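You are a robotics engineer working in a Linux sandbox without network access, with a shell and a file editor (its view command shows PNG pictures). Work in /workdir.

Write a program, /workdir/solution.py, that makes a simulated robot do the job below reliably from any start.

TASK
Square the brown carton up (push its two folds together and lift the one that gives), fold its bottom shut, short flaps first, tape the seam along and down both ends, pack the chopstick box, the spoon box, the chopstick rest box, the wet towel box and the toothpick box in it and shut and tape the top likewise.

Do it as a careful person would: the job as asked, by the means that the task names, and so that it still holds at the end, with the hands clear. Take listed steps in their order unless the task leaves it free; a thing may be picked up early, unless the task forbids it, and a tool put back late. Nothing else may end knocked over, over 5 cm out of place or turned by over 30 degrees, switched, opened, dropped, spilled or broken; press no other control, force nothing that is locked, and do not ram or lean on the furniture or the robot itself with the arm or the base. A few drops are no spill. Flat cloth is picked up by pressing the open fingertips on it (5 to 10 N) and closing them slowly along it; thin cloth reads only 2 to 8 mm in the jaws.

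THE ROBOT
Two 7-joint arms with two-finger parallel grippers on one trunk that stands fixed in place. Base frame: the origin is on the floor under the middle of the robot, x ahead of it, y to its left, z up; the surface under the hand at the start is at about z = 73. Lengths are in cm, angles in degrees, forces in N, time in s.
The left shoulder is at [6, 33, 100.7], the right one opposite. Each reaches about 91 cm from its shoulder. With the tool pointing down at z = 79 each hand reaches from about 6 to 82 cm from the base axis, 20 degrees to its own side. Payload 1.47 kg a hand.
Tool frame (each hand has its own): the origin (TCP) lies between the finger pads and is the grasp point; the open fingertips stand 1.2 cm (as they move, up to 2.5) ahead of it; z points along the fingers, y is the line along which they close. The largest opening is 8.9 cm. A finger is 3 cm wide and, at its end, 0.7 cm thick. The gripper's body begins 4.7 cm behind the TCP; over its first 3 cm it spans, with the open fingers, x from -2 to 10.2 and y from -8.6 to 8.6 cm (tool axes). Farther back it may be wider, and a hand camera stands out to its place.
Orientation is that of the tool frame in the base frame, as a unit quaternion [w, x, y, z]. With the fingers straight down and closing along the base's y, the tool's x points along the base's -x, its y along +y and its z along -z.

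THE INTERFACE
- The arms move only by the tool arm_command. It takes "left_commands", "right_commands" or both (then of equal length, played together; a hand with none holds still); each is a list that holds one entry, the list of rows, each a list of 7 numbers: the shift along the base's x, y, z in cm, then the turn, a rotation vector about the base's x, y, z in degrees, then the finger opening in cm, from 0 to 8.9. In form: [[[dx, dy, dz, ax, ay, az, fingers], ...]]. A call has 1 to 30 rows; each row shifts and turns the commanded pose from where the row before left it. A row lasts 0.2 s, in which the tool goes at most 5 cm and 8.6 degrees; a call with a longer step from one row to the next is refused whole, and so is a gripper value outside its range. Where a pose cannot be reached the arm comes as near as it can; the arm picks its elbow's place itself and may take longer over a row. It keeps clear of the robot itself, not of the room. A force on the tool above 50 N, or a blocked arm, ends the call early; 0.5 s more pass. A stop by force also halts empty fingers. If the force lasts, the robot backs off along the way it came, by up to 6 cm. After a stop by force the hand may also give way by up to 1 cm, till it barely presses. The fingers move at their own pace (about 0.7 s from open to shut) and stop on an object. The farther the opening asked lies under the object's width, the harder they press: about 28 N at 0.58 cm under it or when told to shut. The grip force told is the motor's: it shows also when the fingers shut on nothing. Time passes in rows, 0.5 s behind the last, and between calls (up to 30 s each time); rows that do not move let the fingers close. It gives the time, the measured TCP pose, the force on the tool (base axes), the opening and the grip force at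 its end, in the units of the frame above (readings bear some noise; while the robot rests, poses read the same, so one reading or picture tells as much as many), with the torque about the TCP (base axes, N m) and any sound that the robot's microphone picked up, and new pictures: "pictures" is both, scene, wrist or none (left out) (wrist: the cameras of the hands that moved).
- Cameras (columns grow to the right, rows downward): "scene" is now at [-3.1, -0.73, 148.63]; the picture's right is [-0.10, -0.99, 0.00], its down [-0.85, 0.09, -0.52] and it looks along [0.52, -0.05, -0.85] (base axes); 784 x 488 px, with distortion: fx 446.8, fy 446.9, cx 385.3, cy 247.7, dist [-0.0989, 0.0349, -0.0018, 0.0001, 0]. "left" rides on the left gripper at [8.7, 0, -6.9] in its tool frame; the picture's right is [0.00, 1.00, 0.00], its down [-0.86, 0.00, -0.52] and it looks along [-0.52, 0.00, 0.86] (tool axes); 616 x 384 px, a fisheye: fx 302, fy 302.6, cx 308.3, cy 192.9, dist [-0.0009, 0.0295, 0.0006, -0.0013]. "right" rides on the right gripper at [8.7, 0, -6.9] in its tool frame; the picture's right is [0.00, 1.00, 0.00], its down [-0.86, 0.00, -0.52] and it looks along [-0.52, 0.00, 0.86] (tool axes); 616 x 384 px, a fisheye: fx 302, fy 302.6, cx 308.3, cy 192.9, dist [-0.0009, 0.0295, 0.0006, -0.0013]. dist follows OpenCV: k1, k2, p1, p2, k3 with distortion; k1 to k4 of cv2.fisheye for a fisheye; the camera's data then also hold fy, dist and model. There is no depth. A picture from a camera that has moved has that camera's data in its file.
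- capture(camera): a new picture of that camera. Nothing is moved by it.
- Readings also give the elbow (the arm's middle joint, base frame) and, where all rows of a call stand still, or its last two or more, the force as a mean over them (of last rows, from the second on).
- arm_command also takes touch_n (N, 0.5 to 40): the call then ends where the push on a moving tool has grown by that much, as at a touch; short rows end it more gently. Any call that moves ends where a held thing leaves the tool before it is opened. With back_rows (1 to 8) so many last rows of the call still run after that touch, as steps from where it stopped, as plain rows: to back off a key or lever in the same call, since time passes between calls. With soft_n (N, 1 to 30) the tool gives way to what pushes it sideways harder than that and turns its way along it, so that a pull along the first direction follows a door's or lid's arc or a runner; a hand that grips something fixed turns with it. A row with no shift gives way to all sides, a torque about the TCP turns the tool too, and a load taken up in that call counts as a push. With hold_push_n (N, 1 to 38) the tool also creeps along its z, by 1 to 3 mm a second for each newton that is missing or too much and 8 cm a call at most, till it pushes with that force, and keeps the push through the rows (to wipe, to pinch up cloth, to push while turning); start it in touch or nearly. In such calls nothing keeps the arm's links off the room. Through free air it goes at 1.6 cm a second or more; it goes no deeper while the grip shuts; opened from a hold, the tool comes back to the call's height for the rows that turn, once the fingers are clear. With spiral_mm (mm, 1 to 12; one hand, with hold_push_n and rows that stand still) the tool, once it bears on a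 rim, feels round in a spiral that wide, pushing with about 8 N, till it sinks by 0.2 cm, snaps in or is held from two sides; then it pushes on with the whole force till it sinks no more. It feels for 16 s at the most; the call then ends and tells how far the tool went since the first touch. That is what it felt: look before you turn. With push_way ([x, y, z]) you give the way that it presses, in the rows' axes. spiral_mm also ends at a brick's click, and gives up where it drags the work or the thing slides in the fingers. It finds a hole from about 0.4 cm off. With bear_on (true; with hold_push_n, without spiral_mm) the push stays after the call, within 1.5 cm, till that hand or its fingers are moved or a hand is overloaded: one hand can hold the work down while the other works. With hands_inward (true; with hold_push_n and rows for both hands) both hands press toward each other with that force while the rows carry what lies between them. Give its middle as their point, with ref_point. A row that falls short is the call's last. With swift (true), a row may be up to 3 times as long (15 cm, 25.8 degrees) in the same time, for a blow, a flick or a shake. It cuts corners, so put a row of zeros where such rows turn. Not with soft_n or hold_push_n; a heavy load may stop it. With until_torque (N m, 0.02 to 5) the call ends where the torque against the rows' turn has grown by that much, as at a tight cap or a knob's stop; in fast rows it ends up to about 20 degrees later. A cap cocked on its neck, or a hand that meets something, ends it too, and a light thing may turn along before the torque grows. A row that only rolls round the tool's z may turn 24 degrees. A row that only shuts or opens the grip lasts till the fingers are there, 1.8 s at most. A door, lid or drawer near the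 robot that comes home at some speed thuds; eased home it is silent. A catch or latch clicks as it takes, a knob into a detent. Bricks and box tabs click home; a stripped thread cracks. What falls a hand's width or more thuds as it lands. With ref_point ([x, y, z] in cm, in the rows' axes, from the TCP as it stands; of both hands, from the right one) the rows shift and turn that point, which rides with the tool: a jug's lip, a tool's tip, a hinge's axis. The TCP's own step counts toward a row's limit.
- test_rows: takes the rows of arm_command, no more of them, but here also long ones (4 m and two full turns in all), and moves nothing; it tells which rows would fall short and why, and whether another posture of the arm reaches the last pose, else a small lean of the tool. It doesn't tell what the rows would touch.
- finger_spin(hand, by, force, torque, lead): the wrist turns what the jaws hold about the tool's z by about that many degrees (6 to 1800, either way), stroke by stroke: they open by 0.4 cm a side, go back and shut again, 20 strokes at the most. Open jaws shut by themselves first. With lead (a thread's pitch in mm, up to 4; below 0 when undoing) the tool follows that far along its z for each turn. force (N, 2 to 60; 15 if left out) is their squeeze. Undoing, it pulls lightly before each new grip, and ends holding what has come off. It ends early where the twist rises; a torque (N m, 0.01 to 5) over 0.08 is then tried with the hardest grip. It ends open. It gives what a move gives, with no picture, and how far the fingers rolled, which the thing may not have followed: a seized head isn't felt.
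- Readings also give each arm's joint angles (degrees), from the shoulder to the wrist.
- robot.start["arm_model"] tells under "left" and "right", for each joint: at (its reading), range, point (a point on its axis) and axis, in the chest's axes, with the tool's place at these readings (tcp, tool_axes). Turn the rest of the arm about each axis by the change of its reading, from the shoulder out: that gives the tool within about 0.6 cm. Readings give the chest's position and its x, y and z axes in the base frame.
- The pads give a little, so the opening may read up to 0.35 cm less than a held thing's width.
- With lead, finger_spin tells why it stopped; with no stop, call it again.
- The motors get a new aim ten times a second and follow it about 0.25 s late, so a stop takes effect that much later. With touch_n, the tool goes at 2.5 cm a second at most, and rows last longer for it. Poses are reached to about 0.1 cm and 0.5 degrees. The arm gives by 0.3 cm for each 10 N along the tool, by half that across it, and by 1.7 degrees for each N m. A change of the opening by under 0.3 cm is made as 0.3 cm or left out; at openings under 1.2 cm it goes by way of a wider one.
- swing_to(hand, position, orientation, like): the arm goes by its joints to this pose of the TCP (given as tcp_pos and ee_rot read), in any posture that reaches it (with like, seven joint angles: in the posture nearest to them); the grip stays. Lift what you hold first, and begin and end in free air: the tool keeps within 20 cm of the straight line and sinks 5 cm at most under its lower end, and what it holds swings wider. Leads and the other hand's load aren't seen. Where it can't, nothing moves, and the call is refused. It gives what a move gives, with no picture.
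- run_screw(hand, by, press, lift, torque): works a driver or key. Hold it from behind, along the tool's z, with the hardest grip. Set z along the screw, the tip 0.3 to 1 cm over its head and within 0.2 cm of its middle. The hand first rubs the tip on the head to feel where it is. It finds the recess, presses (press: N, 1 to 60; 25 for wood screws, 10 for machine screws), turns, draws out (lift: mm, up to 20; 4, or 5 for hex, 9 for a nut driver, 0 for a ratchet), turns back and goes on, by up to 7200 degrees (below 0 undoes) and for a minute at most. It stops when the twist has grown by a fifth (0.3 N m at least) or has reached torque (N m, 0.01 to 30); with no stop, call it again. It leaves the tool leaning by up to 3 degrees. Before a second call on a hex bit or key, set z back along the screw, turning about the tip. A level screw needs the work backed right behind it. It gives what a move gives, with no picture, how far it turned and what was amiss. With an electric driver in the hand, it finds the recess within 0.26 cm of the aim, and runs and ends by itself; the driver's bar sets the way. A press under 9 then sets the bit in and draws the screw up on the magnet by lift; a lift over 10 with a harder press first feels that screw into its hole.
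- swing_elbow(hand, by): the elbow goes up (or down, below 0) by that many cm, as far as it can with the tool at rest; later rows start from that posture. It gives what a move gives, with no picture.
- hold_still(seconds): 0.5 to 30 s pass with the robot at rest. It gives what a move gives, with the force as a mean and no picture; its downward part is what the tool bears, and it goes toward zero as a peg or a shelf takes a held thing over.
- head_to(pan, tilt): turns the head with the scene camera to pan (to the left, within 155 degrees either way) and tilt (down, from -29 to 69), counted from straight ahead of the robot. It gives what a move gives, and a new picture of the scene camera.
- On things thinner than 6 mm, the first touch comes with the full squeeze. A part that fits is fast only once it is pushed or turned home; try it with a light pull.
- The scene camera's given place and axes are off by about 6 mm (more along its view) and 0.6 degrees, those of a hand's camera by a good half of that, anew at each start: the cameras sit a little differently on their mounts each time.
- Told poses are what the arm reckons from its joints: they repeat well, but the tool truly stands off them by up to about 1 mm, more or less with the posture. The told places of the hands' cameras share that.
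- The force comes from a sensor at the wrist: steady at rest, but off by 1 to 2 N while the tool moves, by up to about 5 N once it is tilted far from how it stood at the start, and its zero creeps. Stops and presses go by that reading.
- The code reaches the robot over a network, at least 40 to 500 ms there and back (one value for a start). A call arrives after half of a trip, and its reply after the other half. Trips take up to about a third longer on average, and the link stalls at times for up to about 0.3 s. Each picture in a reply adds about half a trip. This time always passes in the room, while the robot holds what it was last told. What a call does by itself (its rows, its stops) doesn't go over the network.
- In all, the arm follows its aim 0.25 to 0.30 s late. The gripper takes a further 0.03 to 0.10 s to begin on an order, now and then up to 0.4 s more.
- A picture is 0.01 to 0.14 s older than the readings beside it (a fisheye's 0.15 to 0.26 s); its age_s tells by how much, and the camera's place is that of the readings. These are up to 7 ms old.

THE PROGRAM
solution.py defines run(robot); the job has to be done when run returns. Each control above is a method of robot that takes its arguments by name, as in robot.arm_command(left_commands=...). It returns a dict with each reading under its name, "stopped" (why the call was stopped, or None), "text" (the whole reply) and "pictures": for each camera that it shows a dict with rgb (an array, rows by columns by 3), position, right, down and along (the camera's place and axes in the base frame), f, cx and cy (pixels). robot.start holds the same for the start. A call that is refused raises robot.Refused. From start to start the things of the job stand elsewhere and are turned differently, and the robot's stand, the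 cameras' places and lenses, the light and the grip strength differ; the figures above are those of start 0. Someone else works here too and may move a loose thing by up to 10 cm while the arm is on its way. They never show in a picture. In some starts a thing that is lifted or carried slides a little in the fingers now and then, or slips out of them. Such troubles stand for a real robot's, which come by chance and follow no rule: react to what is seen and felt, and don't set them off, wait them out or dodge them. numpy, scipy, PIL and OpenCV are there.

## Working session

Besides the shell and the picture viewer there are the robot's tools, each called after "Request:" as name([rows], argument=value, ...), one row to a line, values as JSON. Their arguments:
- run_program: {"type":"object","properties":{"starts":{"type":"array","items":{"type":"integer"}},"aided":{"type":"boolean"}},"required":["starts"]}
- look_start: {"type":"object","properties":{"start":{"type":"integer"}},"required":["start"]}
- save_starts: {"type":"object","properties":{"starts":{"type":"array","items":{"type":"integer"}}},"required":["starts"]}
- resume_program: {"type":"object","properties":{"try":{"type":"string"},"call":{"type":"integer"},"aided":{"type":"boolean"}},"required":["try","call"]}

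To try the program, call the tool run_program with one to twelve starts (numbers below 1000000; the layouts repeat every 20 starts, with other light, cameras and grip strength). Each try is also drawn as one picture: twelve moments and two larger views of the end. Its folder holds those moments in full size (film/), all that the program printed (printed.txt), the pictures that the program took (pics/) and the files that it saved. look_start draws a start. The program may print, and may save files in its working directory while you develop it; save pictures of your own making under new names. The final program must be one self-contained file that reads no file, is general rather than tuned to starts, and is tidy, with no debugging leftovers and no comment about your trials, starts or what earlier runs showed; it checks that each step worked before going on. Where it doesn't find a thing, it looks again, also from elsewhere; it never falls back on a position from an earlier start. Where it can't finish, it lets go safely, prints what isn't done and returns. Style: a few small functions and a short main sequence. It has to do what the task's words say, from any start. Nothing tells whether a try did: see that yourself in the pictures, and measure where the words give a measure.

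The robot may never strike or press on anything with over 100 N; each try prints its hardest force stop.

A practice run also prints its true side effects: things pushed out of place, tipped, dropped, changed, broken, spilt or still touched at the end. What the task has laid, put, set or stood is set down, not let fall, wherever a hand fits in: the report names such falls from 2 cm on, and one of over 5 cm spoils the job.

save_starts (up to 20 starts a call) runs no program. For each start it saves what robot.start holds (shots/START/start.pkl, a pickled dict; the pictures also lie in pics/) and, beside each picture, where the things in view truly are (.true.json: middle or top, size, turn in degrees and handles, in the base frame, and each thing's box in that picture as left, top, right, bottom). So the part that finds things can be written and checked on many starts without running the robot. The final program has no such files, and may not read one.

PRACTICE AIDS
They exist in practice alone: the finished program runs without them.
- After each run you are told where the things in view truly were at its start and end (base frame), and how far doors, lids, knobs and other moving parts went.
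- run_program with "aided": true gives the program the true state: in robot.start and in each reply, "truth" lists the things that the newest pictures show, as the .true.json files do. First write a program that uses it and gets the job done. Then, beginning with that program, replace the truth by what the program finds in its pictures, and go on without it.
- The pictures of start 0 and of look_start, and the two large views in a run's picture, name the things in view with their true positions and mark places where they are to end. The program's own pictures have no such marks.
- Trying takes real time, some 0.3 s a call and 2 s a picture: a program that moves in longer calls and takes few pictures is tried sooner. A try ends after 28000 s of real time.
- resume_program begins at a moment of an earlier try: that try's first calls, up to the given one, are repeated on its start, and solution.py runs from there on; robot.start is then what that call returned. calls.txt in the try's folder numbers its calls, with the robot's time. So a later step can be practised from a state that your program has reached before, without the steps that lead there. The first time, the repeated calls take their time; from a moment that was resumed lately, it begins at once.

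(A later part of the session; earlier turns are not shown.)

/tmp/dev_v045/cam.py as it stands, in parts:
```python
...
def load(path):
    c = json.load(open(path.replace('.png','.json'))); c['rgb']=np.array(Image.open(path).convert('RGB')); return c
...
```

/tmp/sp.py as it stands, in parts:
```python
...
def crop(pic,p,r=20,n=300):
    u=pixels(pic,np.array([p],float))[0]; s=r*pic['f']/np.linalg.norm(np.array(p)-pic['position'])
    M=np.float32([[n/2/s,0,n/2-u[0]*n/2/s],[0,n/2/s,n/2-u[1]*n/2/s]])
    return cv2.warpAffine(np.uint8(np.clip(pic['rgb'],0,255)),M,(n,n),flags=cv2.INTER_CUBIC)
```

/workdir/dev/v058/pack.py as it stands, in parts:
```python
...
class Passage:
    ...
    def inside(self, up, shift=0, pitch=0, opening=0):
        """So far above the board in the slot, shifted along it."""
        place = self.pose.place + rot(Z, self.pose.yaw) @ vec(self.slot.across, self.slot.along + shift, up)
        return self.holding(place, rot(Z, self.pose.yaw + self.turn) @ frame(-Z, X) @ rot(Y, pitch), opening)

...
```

Request:
run_program(starts=[131,132,133,134,135,136,137,139,140,142,144,158])

```text
start 131: the program ran to its end; ended at 1241 s after 502 calls; force stops 0; side effects: none; picture: runs/058_start131/film.png
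truly, at the start (base frame, cm): brown carton middle [40.1, 17.2, 74.0], turned -90.0 degrees; chopstick box middle [40.9, -34.3, 75.3], turned 0.0 degrees; brown carton inside top [35.7, 17.1, 82.6], turned -90.0 degrees; spoon box middle [28.7, 40.1, 75.6], turned -88.0 degrees; chopstick rest box middle [36.7, 39.7, 75.3], turned -93.0 degrees; wet towel box middle [44.7, 40.2, 75.6], turned -89.0 degrees; toothpick box middle [54.7, 41.2, 75.4], turned 71.0 degrees; brown carton back top flap middle [49.6, 0.2, 75.0], turned to 0.0 degrees (shut 90.0, open 0.0); brown carton back wall middle [40.2, 0.2, 75.0], turned to 178.0 degrees (shut 90.0, open 0.0); teal prep board middle [40.7, 7.7, 73.4], turned -90.0 degrees; brown carton front top flap middle [49.5, 17.2, 74.0], turned to 0.0 degrees (shut 90.0, open 0.0); brown carton left top flap middle [49.1, 20.7, 74.7], turned to 0.0 degrees (shut 90.0, open 0.0); brown carton left wall middle [40.1, 20.7, 74.7], turned to 2.0 degrees (shut 90.0, open 0.0); brown carton back bottom flap middle [30.8, 0.1, 75.0], turned to 0.0 degrees (shut 90.0, open 0.0); brown carton front bottom flap middle [30.7, 17.1, 74.0], turned to 0.0 degrees (shut 90.0, open 0.0); brown carton left bottom flap middle [31.1, 20.6, 74.7], turned to 0.0 degrees (shut 90.0, open 0.0)
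truly, at the end (base frame, cm): brown carton middle [58.1, 1.0, 79.0], turned -89.0 degrees; brown carton left top flap middle [49.3, 8.8, 83.7], turned to 90.0 degrees (shut 90.0, open 0.0); brown carton right top flap middle [49.5, -6.9, 83.7], turned to 90.0 degrees (shut 90.0, open 0.0); brown carton back top flap middle [45.0, 0.8, 84.1], turned to 90.3 degrees (shut 90.0, open 0.0); brown carton left wall middle [49.2, 13.1, 79.0], turned to 89.8 degrees (shut 90.0, open 0.0); red tape gun middle [41.2, -21.7, 76.7], turned 1.0 degrees; brown carton right wall middle [49.6, -11.3, 79.0], turned to 89.8 degrees (shut 90.0, open 0.0)
truly, parts that move: brown carton back top flap turns from 90 (shut) to 0 (open) degrees: 0 at the start, -1.4 to 90.3 on the way, 90.3 at the end; brown carton back wall turns from 90 (shut) to 0 (open) degrees: 178 at the start, 45 to 178 on the way, 90.2 at the end; brown carton front top flap turns from 90 (shut) to 0 (open) degrees: 0 at the start, -2.3 to 90.3 on the way, 90.2 at the end; brown carton left top flap turns from 90 (shut) to 0 (open) degrees: 0 at the start, 0 to 98 on the way, 90 at the end; brown carton left wall turns from 90 (shut) to 0 (open) degrees: 2 at the start, 2 to 135 on the way, 89.8 at the end; brown carton back bottom flap turns from 90 (shut) to 0 (open) degrees: 0 at the start, 0 to 90.3 on the way, 90 at the end; brown carton front bottom flap turns from 90 (shut) to 0 (open) degrees: 0 at the start, -1.5 to 90.3 on the way, 90 at the end; brown carton left bottom flap turns from 90 (shut) to 0 (open) degrees: 0 at the start, 0 to 97.2 on the way, 89.7 at the end
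The carton is packed and taped.

start 132: the program ran to its end; ended at 1045 s after 513 calls; force stops 0; side effects: none; picture: runs/058_start132/film.png
truly, at the start (base frame, cm): brown carton middle [44.9, 8.9, 74.0], turned -89.0 degrees; chopstick box middle [48.5, -42.9, 75.3], turned 1.0 degrees; brown carton inside top [40.4, 8.9, 82.6], turned -89.0 degrees; spoon box middle [33.3, 31.8, 75.6], turned -87.0 degrees; chopstick rest box middle [40.9, 34.6, 75.3], turned -83.0 degrees; wet towel box middle [49.3, 32.0, 75.6], turned -88.0 degrees; toothpick box middle [61.7, 34.5, 75.4], turned 172.0 degrees; brown carton back bottom flap middle [35.7, -8.1, 75.0], turned to 0.0 degrees (shut 90.0, open 0.0); brown carton back wall middle [45.1, -8.0, 75.0], turned to 178.0 degrees (shut 90.0, open 0.0); teal prep board middle [45.5, -0.5, 73.4], turned -89.0 degrees; brown carton back top flap middle [54.5, -7.9, 75.0], turned to 0.0 degrees (shut 90.0, open 0.0); brown carton left wall middle [44.9, 12.5, 74.7], turned to 2.0 degrees (shut 90.0, open 0.0); brown carton front bottom flap middle [35.5, 8.8, 74.0], turned to 0.0 degrees (shut 90.0, open 0.0); brown carton left bottom flap middle [35.9, 12.4, 74.7], turned to 0.0 degrees (shut 90.0, open 0.0); brown carton left top flap middle [53.8, 12.6, 74.7], turned to 0.0 degrees (shut 90.0, open 0.0); brown carton front top flap middle [54.3, 9.1, 74.0], turned to 0.0 degrees (shut 90.0, open 0.0)
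truly, at the end (base frame, cm): brown carton middle [62.1, 0.0, 79.0], turned -90.0 degrees; brown carton right top flap middle [53.4, -7.9, 83.7], turned to 90.0 degrees (shut 90.0, open 0.0); brown carton left top flap middle [53.4, 7.8, 83.7], turned to 90.0 degrees (shut 90.0, open 0.0); brown carton back top flap middle [49.0, -0.1, 84.1], turned to 90.3 degrees (shut 90.0, open 0.0)
truly, parts that move: brown carton back bottom flap turns from 90 (shut) to 0 (open) degrees: 0 at the start, -1.4 to 90.3 on the way, 90 at the end; brown carton back wall turns from 90 (shut) to 0 (open) degrees: 178 at the start, 45 to 178 on the way, 90.1 at the end; brown carton back top flap turns from 90 (shut) to 0 (open) degrees: 0 at the start, -1.7 to 90.3 on the way, 90.3 at the end; brown carton left wall turns from 90 (shut) to 0 (open) degrees: 2 at the start, 2 to 135 on the way, 89.9 at the end; brown carton front bottom flap turns from 90 (shut) to 0 (open) degrees: 0 at the start, -1.5 to 90.3 on the way, 90 at the end; brown carton left bottom flap turns from 90 (shut) to 0 (open) degrees: 0 at the start, 0 to 94.7 on the way, 89.7 at the end; brown carton left top flap turns from 90 (shut) to 0 (open) degrees: 0 at the start, 0 to 95.4 on the way, 90 at the end; brown carton front top flap turns from 90 (shut) to 0 (open) degrees: 0 at the start, -1.8 to 90.3 on the way, 90.2 at the end
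The carton is packed and taped.

start 133: the program ran to its end; ended at 1112 s after 516 calls; force stops 0; side effects: none; picture: runs/058_start133/film.png
truly, at the start (base frame, cm): brown carton middle [44.8, -2.4, 74.0], turned -91.0 degrees; chopstick box middle [38.2, -56.0, 75.3], turned -15.0 degrees; brown carton inside top [40.3, -2.3, 82.6], turned -91.0 degrees; spoon box middle [33.7, 20.8, 75.6], turned -89.0 degrees; chopstick rest box middle [42.5, 16.8, 75.3], turned 97.0 degrees; wet towel box middle [49.7, 20.6, 75.6], turned -90.0 degrees; toothpick box middle [58.8, 13.8, 75.4], turned 36.0 degrees; brown carton back top flap middle [53.9, -19.5, 75.0], turned to 0.0 degrees (shut 90.0, open 0.0); red tape gun middle [44.6, -41.3, 76.7], turned -1.0 degrees; brown carton back wall middle [44.6, -19.3, 75.0], turned to 178.0 degrees (shut 90.0, open 0.0); teal prep board middle [45.2, -11.9, 73.4], turned -91.0 degrees; brown carton back bottom flap middle [35.2, -19.2, 75.0], turned to 0.0 degrees (shut 90.0, open 0.0); brown carton left wall middle [44.8, 1.2, 74.7], turned to 2.0 degrees (shut 90.0, open 0.0); carton leaflet middle [79.9, -7.2, 86.3], turned -100.0 degrees; brown carton left bottom flap middle [35.8, 1.3, 74.7], turned to 0.0 degrees (shut 90.0, open 0.0); brown carton front top flap middle [54.1, -2.5, 74.0], turned to 0.0 degrees (shut 90.0, open 0.0)
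truly, at the end (base frame, cm): brown carton middle [61.1, -8.6, 79.0], turned -99.0 degrees; brown carton right top flap middle [51.3, -15.0, 83.7], turned to 90.0 degrees (shut 90.0, open 0.0); brown carton back top flap middle [48.2, -6.5, 84.1], turned to 90.3 degrees (shut 90.0, open 0.0); brown carton right wall middle [50.6, -19.2, 79.0], turned to 89.8 degrees (shut 90.0, open 0.0); brown carton front top flap middle [56.9, -7.9, 84.1], turned to 90.2 degrees (shut 90.0, open 0.0); brown carton back wall middle [44.0, -5.9, 79.0], turned to 90.2 degrees (shut 90.0, open 0.0)
truly, parts that move: brown carton back top flap turns from 90 (shut) to 0 (open) degrees: 0 at the start, -1.5 to 90.3 on the way, 90.3 at the end; brown carton back wall turns from 90 (shut) to 0 (open) degrees: 178 at the start, 45 to 178 on the way, 90.2 at the end; brown carton back bottom flap turns from 90 (shut) to 0 (open) degrees: 0 at the start, 0 to 90.3 on the way, 90 at the end; brown carton left wall turns from 90 (shut) to 0 (open) degrees: 2 at the start, 2 to 135 on the way, 89.8 at the end; brown carton left bottom flap turns from 90 (shut) to 0 (open) degrees: 0 at the start, 0 to 96.8 on the way, 89.7 at the end; brown carton front top flap turns from 90 (shut) to 0 (open) degrees: 0 at the start, -2.7 to 90.3 on the way, 90.2 at the end; brown carton right wall turns from 90 (shut) to 0 (open) degrees: 2 at the start, 2 to 93.7 on the way, 89.8 at the end; brown carton right bottom flap turns from 90 (shut) to 0 (open) degrees: -0 at the start, -0 to 96.9 on the way, 89.7 at the end
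The carton is packed and taped.

start 134: the program ran to its end; ended at 1642 s after 820 calls; force stops 0; side effects: none; picture: runs/058_start134/film.png
truly, at the start (base frame, cm): brown carton middle [48.9, 21.1, 74.0], turned -89.0 degrees; chopstick box middle [59.2, -34.7, 75.2], turned 176.0 degrees; brown carton inside top [44.4, 21.0, 82.6], turned -89.0 degrees; spoon box middle [37.1, 43.8, 75.6], turned -87.0 degrees; chopstick rest box middle [45.1, 43.5, 75.3], turned -92.0 degrees; wet towel box middle [53.0, 44.2, 75.6], turned -88.0 degrees; toothpick box middle [61.9, 37.0, 75.4], turned -17.0 degrees; brown carton back wall middle [49.3, 4.1, 75.0], turned to 178.0 degrees (shut 90.0, open 0.0); brown carton back top flap middle [58.6, 4.3, 75.0], turned to 0.0 degrees (shut 90.0, open 0.0); red tape gun middle [50.1, -17.9, 76.7], turned 1.0 degrees; brown carton back bottom flap middle [39.9, 3.9, 75.0], turned to 0.0 degrees (shut 90.0, open 0.0); brown carton left bottom flap middle [39.8, 24.4, 74.7], turned to 0.0 degrees (shut 90.0, open 0.0); teal prep board middle [49.6, 11.6, 73.4], turned -89.0 degrees; brown carton front bottom flap middle [39.5, 20.9, 74.0], turned to 0.0 degrees (shut 90.0, open 0.0); brown carton left wall middle [48.8, 24.6, 74.7], turned to 2.0 degrees (shut 90.0, open 0.0); brown carton front top flap middle [58.3, 21.3, 74.0], turned to 0.0 degrees (shut 90.0, open 0.0)
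truly, at the end (base frame, cm): brown carton middle [62.3, 9.0, 79.0], turned -81.0 degrees; brown carton left top flap middle [52.6, 15.5, 83.7], turned to 90.0 degrees (shut 90.0, open 0.0); brown carton back top flap middle [49.4, 7.0, 84.1], turned to 90.3 degrees (shut 90.0, open 0.0); brown carton left wall middle [51.9, 19.8, 79.0], turned to 89.7 degrees (shut 90.0, open 0.0); brown carton front top flap middle [58.0, 8.4, 84.1], turned to 90.1 degrees (shut 90.0, open 0.0)
truly, parts that move: brown carton back wall turns from 90 (shut) to 0 (open) degrees: 178 at the start, 45 to 178 on the way, 90.3 at the end; brown carton back top flap turns from 90 (shut) to 0 (open) degrees: 0 at the start, -1.5 to 90.3 on the way, 90.3 at the end; brown carton back bottom flap turns from 90 (shut) to 0 (open) degrees: 0 at the start, 0 to 90.3 on the way, 90 at the end; brown carton left bottom flap turns from 90 (shut) to 0 (open) degrees: 0 at the start, 0 to 97.6 on the way, 89.7 at the end; brown carton front bottom flap turns from 90 (shut) to 0 (open) degrees: 0 at the start, -0.1 to 90.3 on the way, 90 at the end; brown carton left wall turns from 90 (shut) to 0 (open) degrees: 2 at the start, 2 to 135 on the way, 89.7 at the end; brown carton front top flap turns from 90 (shut) to 0 (open) degrees: 0 at the start, -2.3 to 90.3 on the way, 90.1 at the end; brown carton right wall turns from 90 (shut) to 0 (open) degrees: 2 at the start, 2 to 93.7 on the way, 89.7 at the end
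pack: stopped in row 11 (right hand): the held thing left the tool; the commanded pose is now the measured one
pack: stopped in row 1 (left hand): the held thing left the tool; the commanded pose is now the measured one
pack: stopped in row 6 (left hand): the held thing left the tool; the commanded pose is now the measured one
seal: something is in the way of the tape gun
seal: the tape does not take
The carton is packed and taped.

start 135: the program ran to its end; ended at 1219 s after 551 calls; force stops 0; side effects: none; picture: runs/058_start135/film.png
truly, at the start (base frame, cm): brown carton middle [49.1, 14.0, 74.0], turned -90.0 degrees; chopstick box middle [49.2, -37.5, 75.3], turned 0.0 degrees; brown carton inside top [44.7, 14.1, 82.6], turned -90.0 degrees; spoon box middle [35.2, 39.2, 75.6], turned 92.0 degrees; chopstick rest box middle [46.0, 36.6, 75.3], turned -93.0 degrees; wet towel box middle [56.1, 44.5, 75.6], turned -47.0 degrees; toothpick box middle [62.2, 30.7, 75.4], turned -127.0 degrees; brown carton back wall middle [49.0, -2.9, 75.0], turned to 178.0 degrees (shut 90.0, open 0.0); brown carton back bottom flap middle [39.6, -2.9, 75.0], turned to 0.0 degrees (shut 90.0, open 0.0); teal prep board middle [49.5, 4.5, 73.4], turned -90.0 degrees; brown carton back top flap middle [58.4, -3.0, 75.0], turned to 0.0 degrees (shut 90.0, open 0.0); brown carton left bottom flap middle [40.1, 17.6, 74.7], turned to 0.0 degrees (shut 90.0, open 0.0); brown carton front bottom flap middle [39.7, 14.1, 74.0], turned to 0.0 degrees (shut 90.0, open 0.0); brown carton left wall middle [49.1, 17.6, 74.7], turned to 2.0 degrees (shut 90.0, open 0.0); brown carton front top flap middle [58.5, 14.0, 74.0], turned to 0.0 degrees (shut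 90.0, open 0.0); brown carton left top flap middle [58.1, 17.5, 74.7], turned to 0.0 degrees (shut 90.0, open 0.0)
truly, at the end (base frame, cm): brown carton middle [62.5, 0.9, 79.0], turned -90.0 degrees; brown carton left top flap middle [53.8, 8.8, 83.7], turned to 89.9 degrees (shut 90.0, open 0.0); brown carton right top flap middle [53.7, -6.9, 83.7], turned to 89.9 degrees (shut 90.0, open 0.0); brown carton back top flap middle [49.4, 1.0, 84.1], turned to 90.2 degrees (shut 90.0, open 0.0)
truly, parts that move: brown carton back wall turns from 90 (shut) to 0 (open) degrees: 178 at the start, 45 to 178 on the way, 90.2 at the end; brown carton back bottom flap turns from 90 (shut) to 0 (open) degrees: 0 at the start, 0 to 90.3 on the way, 90 at the end; brown carton back top flap turns from 90 (shut) to 0 (open) degrees: 0 at the start, -1.5 to 90.3 on the way, 90.2 at the end; brown carton left bottom flap turns from 90 (shut) to 0 (open) degrees: 0 at the start, 0 to 98.3 on the way, 89.7 at the end; brown carton front bottom flap turns from 90 (shut) to 0 (open) degrees: 0 at the start, -1.5 to 90.3 on the way, 90 at the end; brown carton left wall turns from 90 (shut) to 0 (open) degrees: 2 at the start, 2 to 135 on the way, 89.8 at the end; brown carton front top flap turns from 90 (shut) to 0 (open) degrees: 0 at the start, -2.2 to 90.3 on the way, 90.2 at the end; brown carton left top flap turns from 90 (shut) to 0 (open) degrees: 0 at the start, 0 to 97.8 on the way, 89.9 at the end
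pack: stopped in row 4 (left hand): the held thing left the tool; the commanded pose is now the measured one
seal: stopped in row 4 (right hand): the held thing left the tool; the commanded pose is now the measured one
The carton is packed and taped.

start 136: the program ran to its end; ended at 1048 s after 498 calls; force stops 0; side effects: none; picture: runs/058_start136/film.png
truly, at the start (base frame, cm): chopstick box middle [38.6, -46.9, 75.3], turned -146.0 degrees; brown carton inside top [34.7, 9.1, 82.6], turned -91.0 degrees; spoon box middle [24.7, 30.8, 75.6], turned -95.0 degrees; chopstick rest box middle [37.1, 34.7, 75.3], turned -121.0 degrees; wet towel box middle [54.6, 39.3, 75.6], turned 77.0 degrees; toothpick box middle [52.8, 23.6, 75.4], turned -4.0 degrees; brown carton back top flap middle [48.4, -8.0, 75.0], turned to 0.0 degrees (shut 90.0, open 0.0); brown carton front top flap middle [48.5, 9.0, 74.0], turned to 0.0 degrees (shut 90.0, open 0.0); carton leaflet middle [75.4, 5.0, 86.3], turned -103.0 degrees; brown carton left top flap middle [48.2, 12.5, 74.7], turned to 0.0 degrees (shut 90.0, open 0.0); brown carton back wall middle [39.0, -7.9, 75.0], turned to 178.0 degrees (shut 90.0, open 0.0); teal prep board middle [39.5, -0.4, 73.4], turned -91.0 degrees; brown carton left wall middle [39.2, 12.6, 74.7], turned to 2.0 degrees (shut 90.0, open 0.0); brown carton back bottom flap middle [29.6, -7.8, 75.0], turned to 0.0 degrees (shut 90.0, open 0.0); brown carton front bottom flap middle [29.8, 9.2, 74.0], turned to 0.0 degrees (shut 90.0, open 0.0); brown carton left bottom flap middle [30.2, 12.7, 74.7], turned to 0.0 degrees (shut 90.0, open 0.0)
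truly, at the end (base frame, cm): brown carton middle [56.2, -0.2, 79.0], turned -90.0 degrees; brown carton right top flap middle [47.5, -8.1, 83.7], turned to 90.0 degrees (shut 90.0, open 0.0); brown carton left top flap middle [47.5, 7.6, 83.7], turned to 90.0 degrees (shut 90.0, open 0.0); brown carton back top flap middle [43.1, -0.3, 84.1], turned to 90.3 degrees (shut 90.0, open 0.0); brown carton left wall middle [47.5, 11.9, 79.0], turned to 89.8 degrees (shut 90.0, open 0.0); brown carton right wall middle [47.5, -12.4, 79.0], turned to 89.8 degrees (shut 90.0, open 0.0); red tape gun middle [40.1, -29.8, 76.7], turned 1.0 degrees
truly, parts that move: brown carton back top flap turns from 90 (shut) to 0 (open) degrees: 0 at the start, -1.7 to 90.3 on the way, 90.3 at the end; brown carton front top flap turns from 90 (shut) to 0 (open) degrees: 0 at the start, -2.1 to 90.3 on the way, 90.2 at the end; brown carton left top flap turns from 90 (shut) to 0 (open) degrees: 0 at the start, 0 to 95.8 on the way, 90 at the end; brown carton back wall turns from 90 (shut) to 0 (open) degrees: 178 at the start, 45 to 178 on the way, 90.2 at the end; brown carton left wall turns from 90 (shut) to 0 (open) degrees: 2 at the start, 2 to 135 on the way, 89.8 at the end; brown carton back bottom flap turns from 90 (shut) to 0 (open) degrees: 0 at the start, 0 to 90.3 on the way, 90 at the end; brown carton front bottom flap turns from 90 (shut) to 0 (open) degrees: 0 at the start, -1.5 to 90.3 on the way, 90 at the end; brown carton left bottom flap turns from 90 (shut) to 0 (open) degrees: 0 at the start, 0 to 97.4 on the way, 89.7 at the end
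The carton is packed and taped.

start 137: the program ran to its end; ended at 1022 s after 498 calls; force stops 0; side effects: none; picture: runs/058_start137/film.png
truly, at the start (base frame, cm): brown carton middle [39.5, 13.5, 74.0], turned -90.0 degrees; chopstick box middle [40.0, -38.0, 75.3], turned 0.0 degrees; brown carton inside top [35.0, 13.5, 82.6], turned -90.0 degrees; spoon box middle [23.6, 41.2, 75.6], turned -90.0 degrees; chopstick rest box middle [36.2, 36.0, 75.3], turned -93.0 degrees; wet towel box middle [44.2, 36.5, 75.6], turned -89.0 degrees; toothpick box middle [56.7, 39.7, 75.4], turned 39.0 degrees; brown carton back top flap middle [48.9, -3.5, 75.0], turned to 0.0 degrees (shut 90.0, open 0.0); carton leaflet middle [73.4, 7.8, 86.3], turned -95.0 degrees; brown carton back wall middle [39.5, -3.5, 75.0], turned to 178.0 degrees (shut 90.0, open 0.0); brown carton front top flap middle [48.9, 13.5, 74.0], turned to 0.0 degrees (shut 90.0, open 0.0); teal prep board middle [40.0, 4.0, 73.4], turned -90.0 degrees; brown carton left top flap middle [48.5, 17.0, 74.7], turned to 0.0 degrees (shut 90.0, open 0.0); brown carton left wall middle [39.5, 17.0, 74.7], turned to 2.0 degrees (shut 90.0, open 0.0); brown carton back bottom flap middle [30.1, -3.5, 75.0], turned to 0.0 degrees (shut 90.0, open 0.0); red tape gun middle [39.9, -25.5, 76.7], turned 0.0 degrees
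truly, at the end (base frame, cm): brown carton middle [56.9, -0.1, 79.0], turned -90.0 degrees; brown carton right top flap middle [48.2, -7.9, 83.7], turned to 90.0 degrees (shut 90.0, open 0.0); brown carton left top flap middle [48.3, 7.8, 83.7], turned to 90.0 degrees (shut 90.0, open 0.0); brown carton back top flap middle [43.9, 0.0, 84.1], turned to 90.3 degrees (shut 90.0, open 0.0); brown carton right wall middle [48.1, -12.2, 79.0], turned to 89.8 degrees (shut 90.0, open 0.0); red tape gun middle [40.4, -25.3, 76.7], turned 0.0 degrees; brown carton left wall middle [48.3, 12.1, 79.0], turned to 89.8 degrees (shut 90.0, open 0.0)
truly, parts that move: brown carton back top flap turns from 90 (shut) to 0 (open) degrees: 0 at the start, -1.4 to 90.3 on the way, 90.3 at the end; brown carton back wall turns from 90 (shut) to 0 (open) degrees: 178 at the start, 45 to 178 on the way, 90.2 at the end; brown carton front top flap turns from 90 (shut) to 0 (open) degrees: 0 at the start, -2.3 to 90.3 on the way, 90.2 at the end; brown carton left top flap turns from 90 (shut) to 0 (open) degrees: 0 at the start, 0 to 96.6 on the way, 90 at the end; brown carton left wall turns from 90 (shut) to 0 (open) degrees: 2 at the start, 2 to 135 on the way, 89.8 at the end; brown carton back bottom flap turns from 90 (shut) to 0 (open) degrees: 0 at the start, -3.2 to 90.3 on the way, 90 at the end; brown carton right wall turns from 90 (shut) to 0 (open) degrees: 2 at the start, 2 to 93.9 on the way, 89.8 at the end; brown carton right bottom flap turns from 90 (shut) to 0 (open) degrees: -0 at the start, -0 to 99.7 on the way, 89.7 at the end
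The carton is packed and taped.

start 139: the program ran to its end; ended at 1023 s after 491 calls; force stops 0; side effects: none; picture: runs/058_start139/film.png
truly, at the start (base frame, cm): brown carton middle [40.1, -3.6, 74.0], turned -90.0 degrees; chopstick box middle [50.4, -51.7, 75.3], turned -10.0 degrees; brown carton inside top [35.6, -3.6, 82.6], turned -90.0 degrees; spoon box middle [28.7, 21.8, 75.6], turned -88.0 degrees; chopstick rest box middle [36.7, 21.3, 75.3], turned -93.0 degrees; wet towel box middle [44.7, 21.8, 75.6], turned -89.0 degrees; toothpick box middle [57.4, 15.8, 75.4], turned -79.0 degrees; brown carton back top flap middle [49.3, -20.7, 75.0], turned to 0.0 degrees (shut 90.0, open 0.0); brown carton back wall middle [40.0, -20.6, 75.0], turned to 178.0 degrees (shut 90.0, open 0.0); teal prep board middle [40.4, -10.7, 73.4], turned -90.0 degrees; brown carton front top flap middle [49.4, -3.7, 74.0], turned to 0.0 degrees (shut 90.0, open 0.0); brown carton left top flap middle [49.1, -0.2, 74.7], turned to 0.0 degrees (shut 90.0, open 0.0); brown carton left wall middle [40.1, -0.1, 74.7], turned to 2.0 degrees (shut 90.0, open 0.0); brown carton back bottom flap middle [30.6, -20.6, 75.0], turned to 0.0 degrees (shut 90.0, open 0.0); carton leaflet middle [75.1, -11.0, 86.3], turned -88.0 degrees; brown carton front bottom flap middle [30.7, -3.6, 74.0], turned to 0.0 degrees (shut 90.0, open 0.0)
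truly, at the end (base frame, cm): brown carton middle [57.8, -7.1, 79.0], turned -97.0 degrees; brown carton right top flap middle [48.2, -13.8, 83.7], turned to 90.0 degrees (shut 90.0, open 0.0); brown carton back top flap middle [44.9, -5.5, 84.1], turned to 90.3 degrees (shut 90.0, open 0.0); brown carton right wall middle [47.6, -18.1, 79.0], turned to 89.8 degrees (shut 90.0, open 0.0); brown carton front top flap middle [53.5, -6.6, 84.1], turned to 90.2 degrees (shut 90.0, open 0.0); brown carton left top flap middle [50.2, 1.8, 83.7], turned to 90.0 degrees (shut 90.0, open 0.0); brown carton back wall middle [40.6, -4.9, 79.0], turned to 90.2 degrees (shut 90.0, open 0.0)
truly, parts that move: brown carton back top flap turns from 90 (shut) to 0 (open) degrees: 0 at the start, -1.4 to 90.3 on the way, 90.3 at the end; brown carton back wall turns from 90 (shut) to 0 (open) degrees: 178 at the start, 45 to 178 on the way, 90.2 at the end; brown carton front top flap turns from 90 (shut) to 0 (open) degrees: 0 at the start, -2.8 to 90.3 on the way, 90.2 at the end; brown carton left top flap turns from 90 (shut) to 0 (open) degrees: 0 at the start, 0 to 96.2 on the way, 90 at the end; brown carton left wall turns from 90 (shut) to 0 (open) degrees: 2 at the start, 2 to 135 on the way, 89.8 at the end; brown carton back bottom flap turns from 90 (shut) to 0 (open) degrees: 0 at the start, 0 to 90.3 on the way, 90 at the end; brown carton front bottom flap turns from 90 (shut) to 0 (open) degrees: 0 at the start, -1.3 to 90.3 on the way, 90 at the end; brown carton right wall turns from 90 (shut) to 0 (open) degrees: 2 at the start, 2 to 93.7 on the way, 89.8 at the end
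The carton is packed and taped.

start 140: the program ran to its end; ended at 1126 s after 552 calls; force stops 0; side effects: none; picture: runs/058_start140/film.png
truly, at the start (base frame, cm): brown carton middle [43.6, 10.6, 74.0], turned -90.0 degrees; chopstick box middle [47.3, -44.5, 75.3], turned 166.0 degrees; brown carton inside top [39.1, 10.6, 82.6], turned -90.0 degrees; spoon box middle [32.3, 33.6, 75.6], turned -88.0 degrees; chopstick rest box middle [40.3, 33.1, 75.3], turned -93.0 degrees; wet towel box middle [48.4, 36.8, 75.6], turned 74.0 degrees; toothpick box middle [59.9, 30.8, 75.4], turned -14.0 degrees; brown carton back wall middle [43.5, -6.4, 75.0], turned to 178.0 degrees (shut 90.0, open 0.0); brown carton back top flap middle [52.9, -6.4, 75.0], turned to 0.0 degrees (shut 90.0, open 0.0); teal prep board middle [44.1, 1.1, 73.4], turned -90.0 degrees; brown carton back bottom flap middle [34.2, -6.4, 75.0], turned to 0.0 degrees (shut 90.0, open 0.0); brown carton front top flap middle [52.9, 10.6, 74.0], turned to 0.0 degrees (shut 90.0, open 0.0); brown carton left wall middle [43.6, 14.1, 74.7], turned to 2.0 degrees (shut 90.0, open 0.0); brown carton left top flap middle [52.6, 14.1, 74.7], turned to 0.0 degrees (shut 90.0, open 0.0); brown carton front bottom flap middle [34.2, 10.6, 74.0], turned to 0.0 degrees (shut 90.0, open 0.0); brown carton left bottom flap middle [34.6, 14.1, 74.7], turned to 0.0 degrees (shut 90.0, open 0.0)
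truly, at the end (base frame, cm): brown carton middle [61.0, -0.2, 79.0], turned -92.0 degrees; brown carton right top flap middle [52.0, -7.8, 83.7], turned to 90.0 degrees (shut 90.0, open 0.0); brown carton left top flap middle [52.5, 7.9, 83.7], turned to 90.0 degrees (shut 90.0, open 0.0); brown carton back top flap middle [47.9, 0.2, 84.1], turned to 90.3 degrees (shut 90.0, open 0.0)
truly, parts that move: brown carton back wall turns from 90 (shut) to 0 (open) degrees: 178 at the start, 45 to 178 on the way, 90.1 at the end; brown carton back top flap turns from 90 (shut) to 0 (open) degrees: 0 at the start, -0.6 to 90.3 on the way, 90.3 at the end; brown carton back bottom flap turns from 90 (shut) to 0 (open) degrees: 0 at the start, -1.9 to 90.3 on the way, 90 at the end; brown carton front top flap turns from 90 (shut) to 0 (open) degrees: 0 at the start, -2.3 to 90.3 on the way, 90.2 at the end; brown carton left wall turns from 90 (shut) to 0 (open) degrees: 2 at the start, 2 to 135 on the way, 89.9 at the end; brown carton left top flap turns from 90 (shut) to 0 (open) degrees: 0 at the start, 0 to 95.3 on the way, 90 at the end; brown carton front bottom flap turns from 90 (shut) to 0 (open) degrees: 0 at the start, -2 to 90.3 on the way, 90 at the end; brown carton left bottom flap turns from 90 (shut) to 0 (open) degrees: 0 at the start, 0 to 96.2 on the way, 89.7 at the end
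pack: something was in the way of the spoon box
The carton is packed and taped.

start 142: the program ran to its end; ended at 1146 s after 524 calls; force stops 0; side effects: none; picture: runs/058_start142/film.png
truly, at the start (base frame, cm): brown carton middle [43.9, 4.3, 74.0], turned -89.0 degrees; chopstick box middle [45.4, -47.2, 75.3], turned 1.0 degrees; brown carton inside top [39.4, 4.2, 82.6], turned -89.0 degrees; spoon box middle [33.0, 26.3, 75.6], turned -92.0 degrees; chopstick rest box middle [40.5, 27.8, 75.3], turned -86.0 degrees; wet towel box middle [48.1, 27.4, 75.6], turned -88.0 degrees; toothpick box middle [59.4, 29.4, 75.4], turned 145.0 degrees; brown carton back wall middle [44.2, -12.7, 75.0], turned to 178.0 degrees (shut 90.0, open 0.0); brown carton back top flap middle [53.6, -12.5, 75.0], turned to 0.0 degrees (shut 90.0, open 0.0); teal prep board middle [44.6, -5.2, 73.4], turned -89.0 degrees; brown carton back bottom flap middle [34.8, -12.9, 75.0], turned to 0.0 degrees (shut 90.0, open 0.0); brown carton front top flap middle [53.3, 4.5, 74.0], turned to 0.0 degrees (shut 90.0, open 0.0); brown carton left wall middle [43.8, 7.8, 74.7], turned to 2.0 degrees (shut 90.0, open 0.0); brown carton front bottom flap middle [34.5, 4.1, 74.0], turned to 0.0 degrees (shut 90.0, open 0.0); brown carton left top flap middle [52.8, 8.0, 74.7], turned to 0.0 degrees (shut 90.0, open 0.0); brown carton left bottom flap middle [34.8, 7.6, 74.7], turned to 0.0 degrees (shut 90.0, open 0.0)
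truly, at the end (base frame, cm): brown carton middle [62.4, 0.1, 79.0], turned -90.0 degrees; brown carton right top flap middle [53.6, -7.8, 83.7], turned to 90.0 degrees (shut 90.0, open 0.0); brown carton left top flap middle [53.8, 7.9, 83.7], turned to 90.0 degrees (shut 90.0, open 0.0); brown carton back top flap middle [49.3, 0.0, 84.1], turned to 90.3 degrees (shut 90.0, open 0.0)
truly, parts that move: brown carton back wall turns from 90 (shut) to 0 (open) degrees: 178 at the start, 45 to 178 on the way, 90.4 at the end; brown carton back top flap turns from 90 (shut) to 0 (open) degrees: 0 at the start, -1.9 to 90.3 on the way, 90.3 at the end; brown carton back bottom flap turns from 90 (shut) to 0 (open) degrees: 0 at the start, 0 to 90.3 on the way, 90 at the end; brown carton front top flap turns from 90 (shut) to 0 (open) degrees: 0 at the start, -3.1 to 90.3 on the way, 90.2 at the end; brown carton left wall turns from 90 (shut) to 0 (open) degrees: 2 at the start, 2 to 135 on the way, 89.6 at the end; brown carton front bottom flap turns from 90 (shut) to 0 (open) degrees: 0 at the start, -1.9 to 90.3 on the way, 90 at the end; brown carton left top flap turns from 90 (shut) to 0 (open) degrees: 0 at the start, 0 to 96.8 on the way, 90 at the end; brown carton left bottom flap turns from 90 (shut) to 0 (open) degrees: 0 at the start, 0 to 96.9 on the way, 89.7 at the end
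The carton is packed and taped.

start 144: the program ran to its end; ended at 1190 s after 503 calls; force stops 0; side effects: none; picture: runs/058_start144/film.png
truly, at the start (base frame, cm): brown carton middle [43.2, 5.4, 74.0], turned -90.0 degrees; chopstick box middle [45.6, -46.4, 75.3], turned 6.0 degrees; brown carton inside top [38.8, 5.4, 82.6], turned -90.0 degrees; spoon box middle [31.1, 26.9, 75.6], turned 97.0 degrees; chopstick rest box middle [45.0, 27.1, 75.3], turned 90.0 degrees; wet towel box middle [48.6, 38.3, 75.6], turned 9.0 degrees; toothpick box middle [62.2, 33.0, 75.3], turned 132.0 degrees; brown carton back bottom flap middle [33.8, -11.5, 75.0], turned to 0.0 degrees (shut 90.0, open 0.0); brown carton back wall middle [43.2, -11.6, 75.0], turned to 178.0 degrees (shut 90.0, open 0.0); teal prep board middle [43.7, -4.1, 73.4], turned -90.0 degrees; brown carton back top flap middle [52.6, -11.6, 75.0], turned to 0.0 degrees (shut 90.0, open 0.0); brown carton front bottom flap middle [33.8, 5.5, 74.0], turned to 0.0 degrees (shut 90.0, open 0.0); brown carton left bottom flap middle [34.2, 9.0, 74.7], turned to 0.0 degrees (shut 90.0, open 0.0); brown carton left wall middle [43.2, 8.9, 74.7], turned to 2.0 degrees (shut 90.0, open 0.0); brown carton front top flap middle [52.6, 5.4, 74.0], turned to 0.0 degrees (shut 90.0, open 0.0); brown carton left top flap middle [52.2, 8.9, 74.7], turned to 0.0 degrees (shut 90.0, open 0.0)
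truly, at the end (base frame, cm): brown carton middle [60.4, -0.3, 79.0], turned -90.0 degrees; brown carton right top flap middle [51.6, -8.1, 83.7], turned to 90.0 degrees (shut 90.0, open 0.0); brown carton left top flap middle [51.7, 7.7, 83.7], turned to 90.0 degrees (shut 90.0, open 0.0); brown carton back top flap middle [47.3, -0.2, 84.1], turned to 90.3 degrees (shut 90.0, open 0.0); brown carton right wall middle [51.6, -12.4, 79.0], turned to 89.9 degrees (shut 90.0, open 0.0)
truly, parts that move: brown carton back bottom flap turns from 90 (shut) to 0 (open) degrees: 0 at the start, 0 to 90.3 on the way, 90 at the end; brown carton back wall turns from 90 (shut) to 0 (open) degrees: 178 at the start, 45 to 178 on the way, 90.1 at the end; brown carton back top flap turns from 90 (shut) to 0 (open) degrees: 0 at the start, -1.5 to 90.3 on the way, 90.3 at the end; brown carton front bottom flap turns from 90 (shut) to 0 (open) degrees: 0 at the start, -1.5 to 90.3 on the way, 90 at the end; brown carton left bottom flap turns from 90 (shut) to 0 (open) degrees: 0 at the start, 0 to 97.4 on the way, 89.7 at the end; brown carton left wall turns from 90 (shut) to 0 (open) degrees: 2 at the start, 2 to 135 on the way, 89.9 at the end; brown carton front top flap turns from 90 (shut) to 0 (open) degrees: 0 at the start, -2.2 to 90.3 on the way, 90.2 at the end; brown carton left top flap turns from 90 (shut) to 0 (open) degrees: 0 at the start, 0 to 96.9 on the way, 90 at the end
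The carton is packed and taped.

start 158: the program ran to its end; ended at 1249 s after 576 calls; force stops 0; side effects: none; picture: runs/058_start158/film.png
truly, at the start (base frame, cm): brown carton middle [64.4, 13.7, 74.0], turned -90.0 degrees; chopstick box middle [70.1, -42.5, 75.2], turned 5.0 degrees; brown carton inside top [59.9, 13.7, 82.6], turned -90.0 degrees; spoon box middle [53.3, 36.8, 75.6], turned -88.0 degrees; chopstick rest box middle [61.3, 36.2, 75.3], turned -93.0 degrees; wet towel box middle [69.3, 36.6, 75.6], turned -89.0 degrees; toothpick box middle [77.3, 39.0, 75.4], turned 167.0 degrees; brown carton back bottom flap middle [54.9, -3.2, 75.0], turned to 0.0 degrees (shut 90.0, open 0.0); brown carton left bottom flap middle [55.4, 17.2, 74.7], turned to 0.0 degrees (shut 90.0, open 0.0); brown carton right bottom flap middle [55.2, -6.8, 74.3], turned to -0.0 degrees (shut 90.0, open 0.0); brown carton front bottom flap middle [55.0, 13.7, 74.0], turned to 0.0 degrees (shut 90.0, open 0.0); brown carton back wall middle [64.3, -3.3, 75.0], turned to 178.0 degrees (shut 90.0, open 0.0); brown carton left wall middle [64.4, 17.2, 74.7], turned to 2.0 degrees (shut 90.0, open 0.0); teal prep board middle [64.8, 4.2, 73.4], turned -90.0 degrees; brown carton back top flap middle [73.7, -3.4, 75.0], turned to 0.0 degrees (shut 90.0, open 0.0); red tape gun middle [64.5, -25.3, 76.7], turned 0.0 degrees
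truly, at the end (base frame, cm): brown carton middle [68.1, -0.3, 79.0], turned -91.0 degrees
truly, parts that move: brown carton back bottom flap turns from 90 (shut) to 0 (open) degrees: 0 at the start, -2.6 to 90.3 on the way, 90 at the end; brown carton left bottom flap turns from 90 (shut) to 0 (open) degrees: 0 at the start, 0 to 96.3 on the way, 89.7 at the end; brown carton right bottom flap turns from 90 (shut) to 0 (open) degrees: -0 at the start, -0 to 98.2 on the way, 89.7 at the end; brown carton front bottom flap turns from 90 (shut) to 0 (open) degrees: 0 at the start, -3 to 90.3 on the way, 90 at the end; brown carton back wall turns from 90 (shut) to 0 (open) degrees: 178 at the start, 45 to 178 on the way, 90.2 at the end; brown carton left wall turns from 90 (shut) to 0 (open) degrees: 2 at the start, 2 to 135 on the way, 89.8 at the end; brown carton back top flap turns from 90 (shut) to 0 (open) degrees: 0 at the start, -0.9 to 90.3 on the way, 90.3 at the end; brown carton right top flap turns from 90 (shut) to 0 (open) degrees: -0 at the start, -0 to 97.3 on the way, 90 at the end
pack: the toothpick box is not in the jaws
The carton is packed and taped.
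```

```bash
cd /workdir; python3 dev/ends.py 058; cp v/a.png v/ends.png; cat > dev/inside.py <<'E'
import sys, glob, json, os, numpy as np, cv2
from PIL import Image, ImageDraw
# inside.py run : the last steep right-camera view over the carton in which yellow and red show, and the last scene picture
run=sys.argv[1]; dirs=sorted(glob.glob(f'/workdir/runs/{run}_start*')); T=[]
for d in dirs:
    P=[(os.path.basename(f)[:-5],json.load(open(f))) for f in glob.glob(d+'/pics/*_right.json')]
    P.sort(key=lambda p:-int(p[0].split('_')[0])); pick=None
    for n,c in P:
        if abs(c['position'][1])<13 and abs(c['right'][2])<.1 and c['position'][2]>120:
            im=Image.open(f'{d}/pics/{n}.png').convert('RGB').crop((188,92,428,292)); pick=n,im; break
    n,im=pick; a=np.asarray(im,float); im=Image.fromarray(np.clip(255*(a/np.percentile(a,99))**.6,0,255).astype('uint8')).resize((300,250),Image.LANCZOS)
    ImageDraw.Draw(im).text((3,3),d.split('start')[1]+' '+n,fill=(255,255,0)); T.append(im)
W=Image.new('RGB',(300*4,250*((len(T)+3)//4)))
for i,t in enumerate(T): W.paste(t,(i%4*300,i//4*250))
W.save('/workdir/v/a.png')
E
python3 dev/inside.py 058
```

```text
(no output)
```

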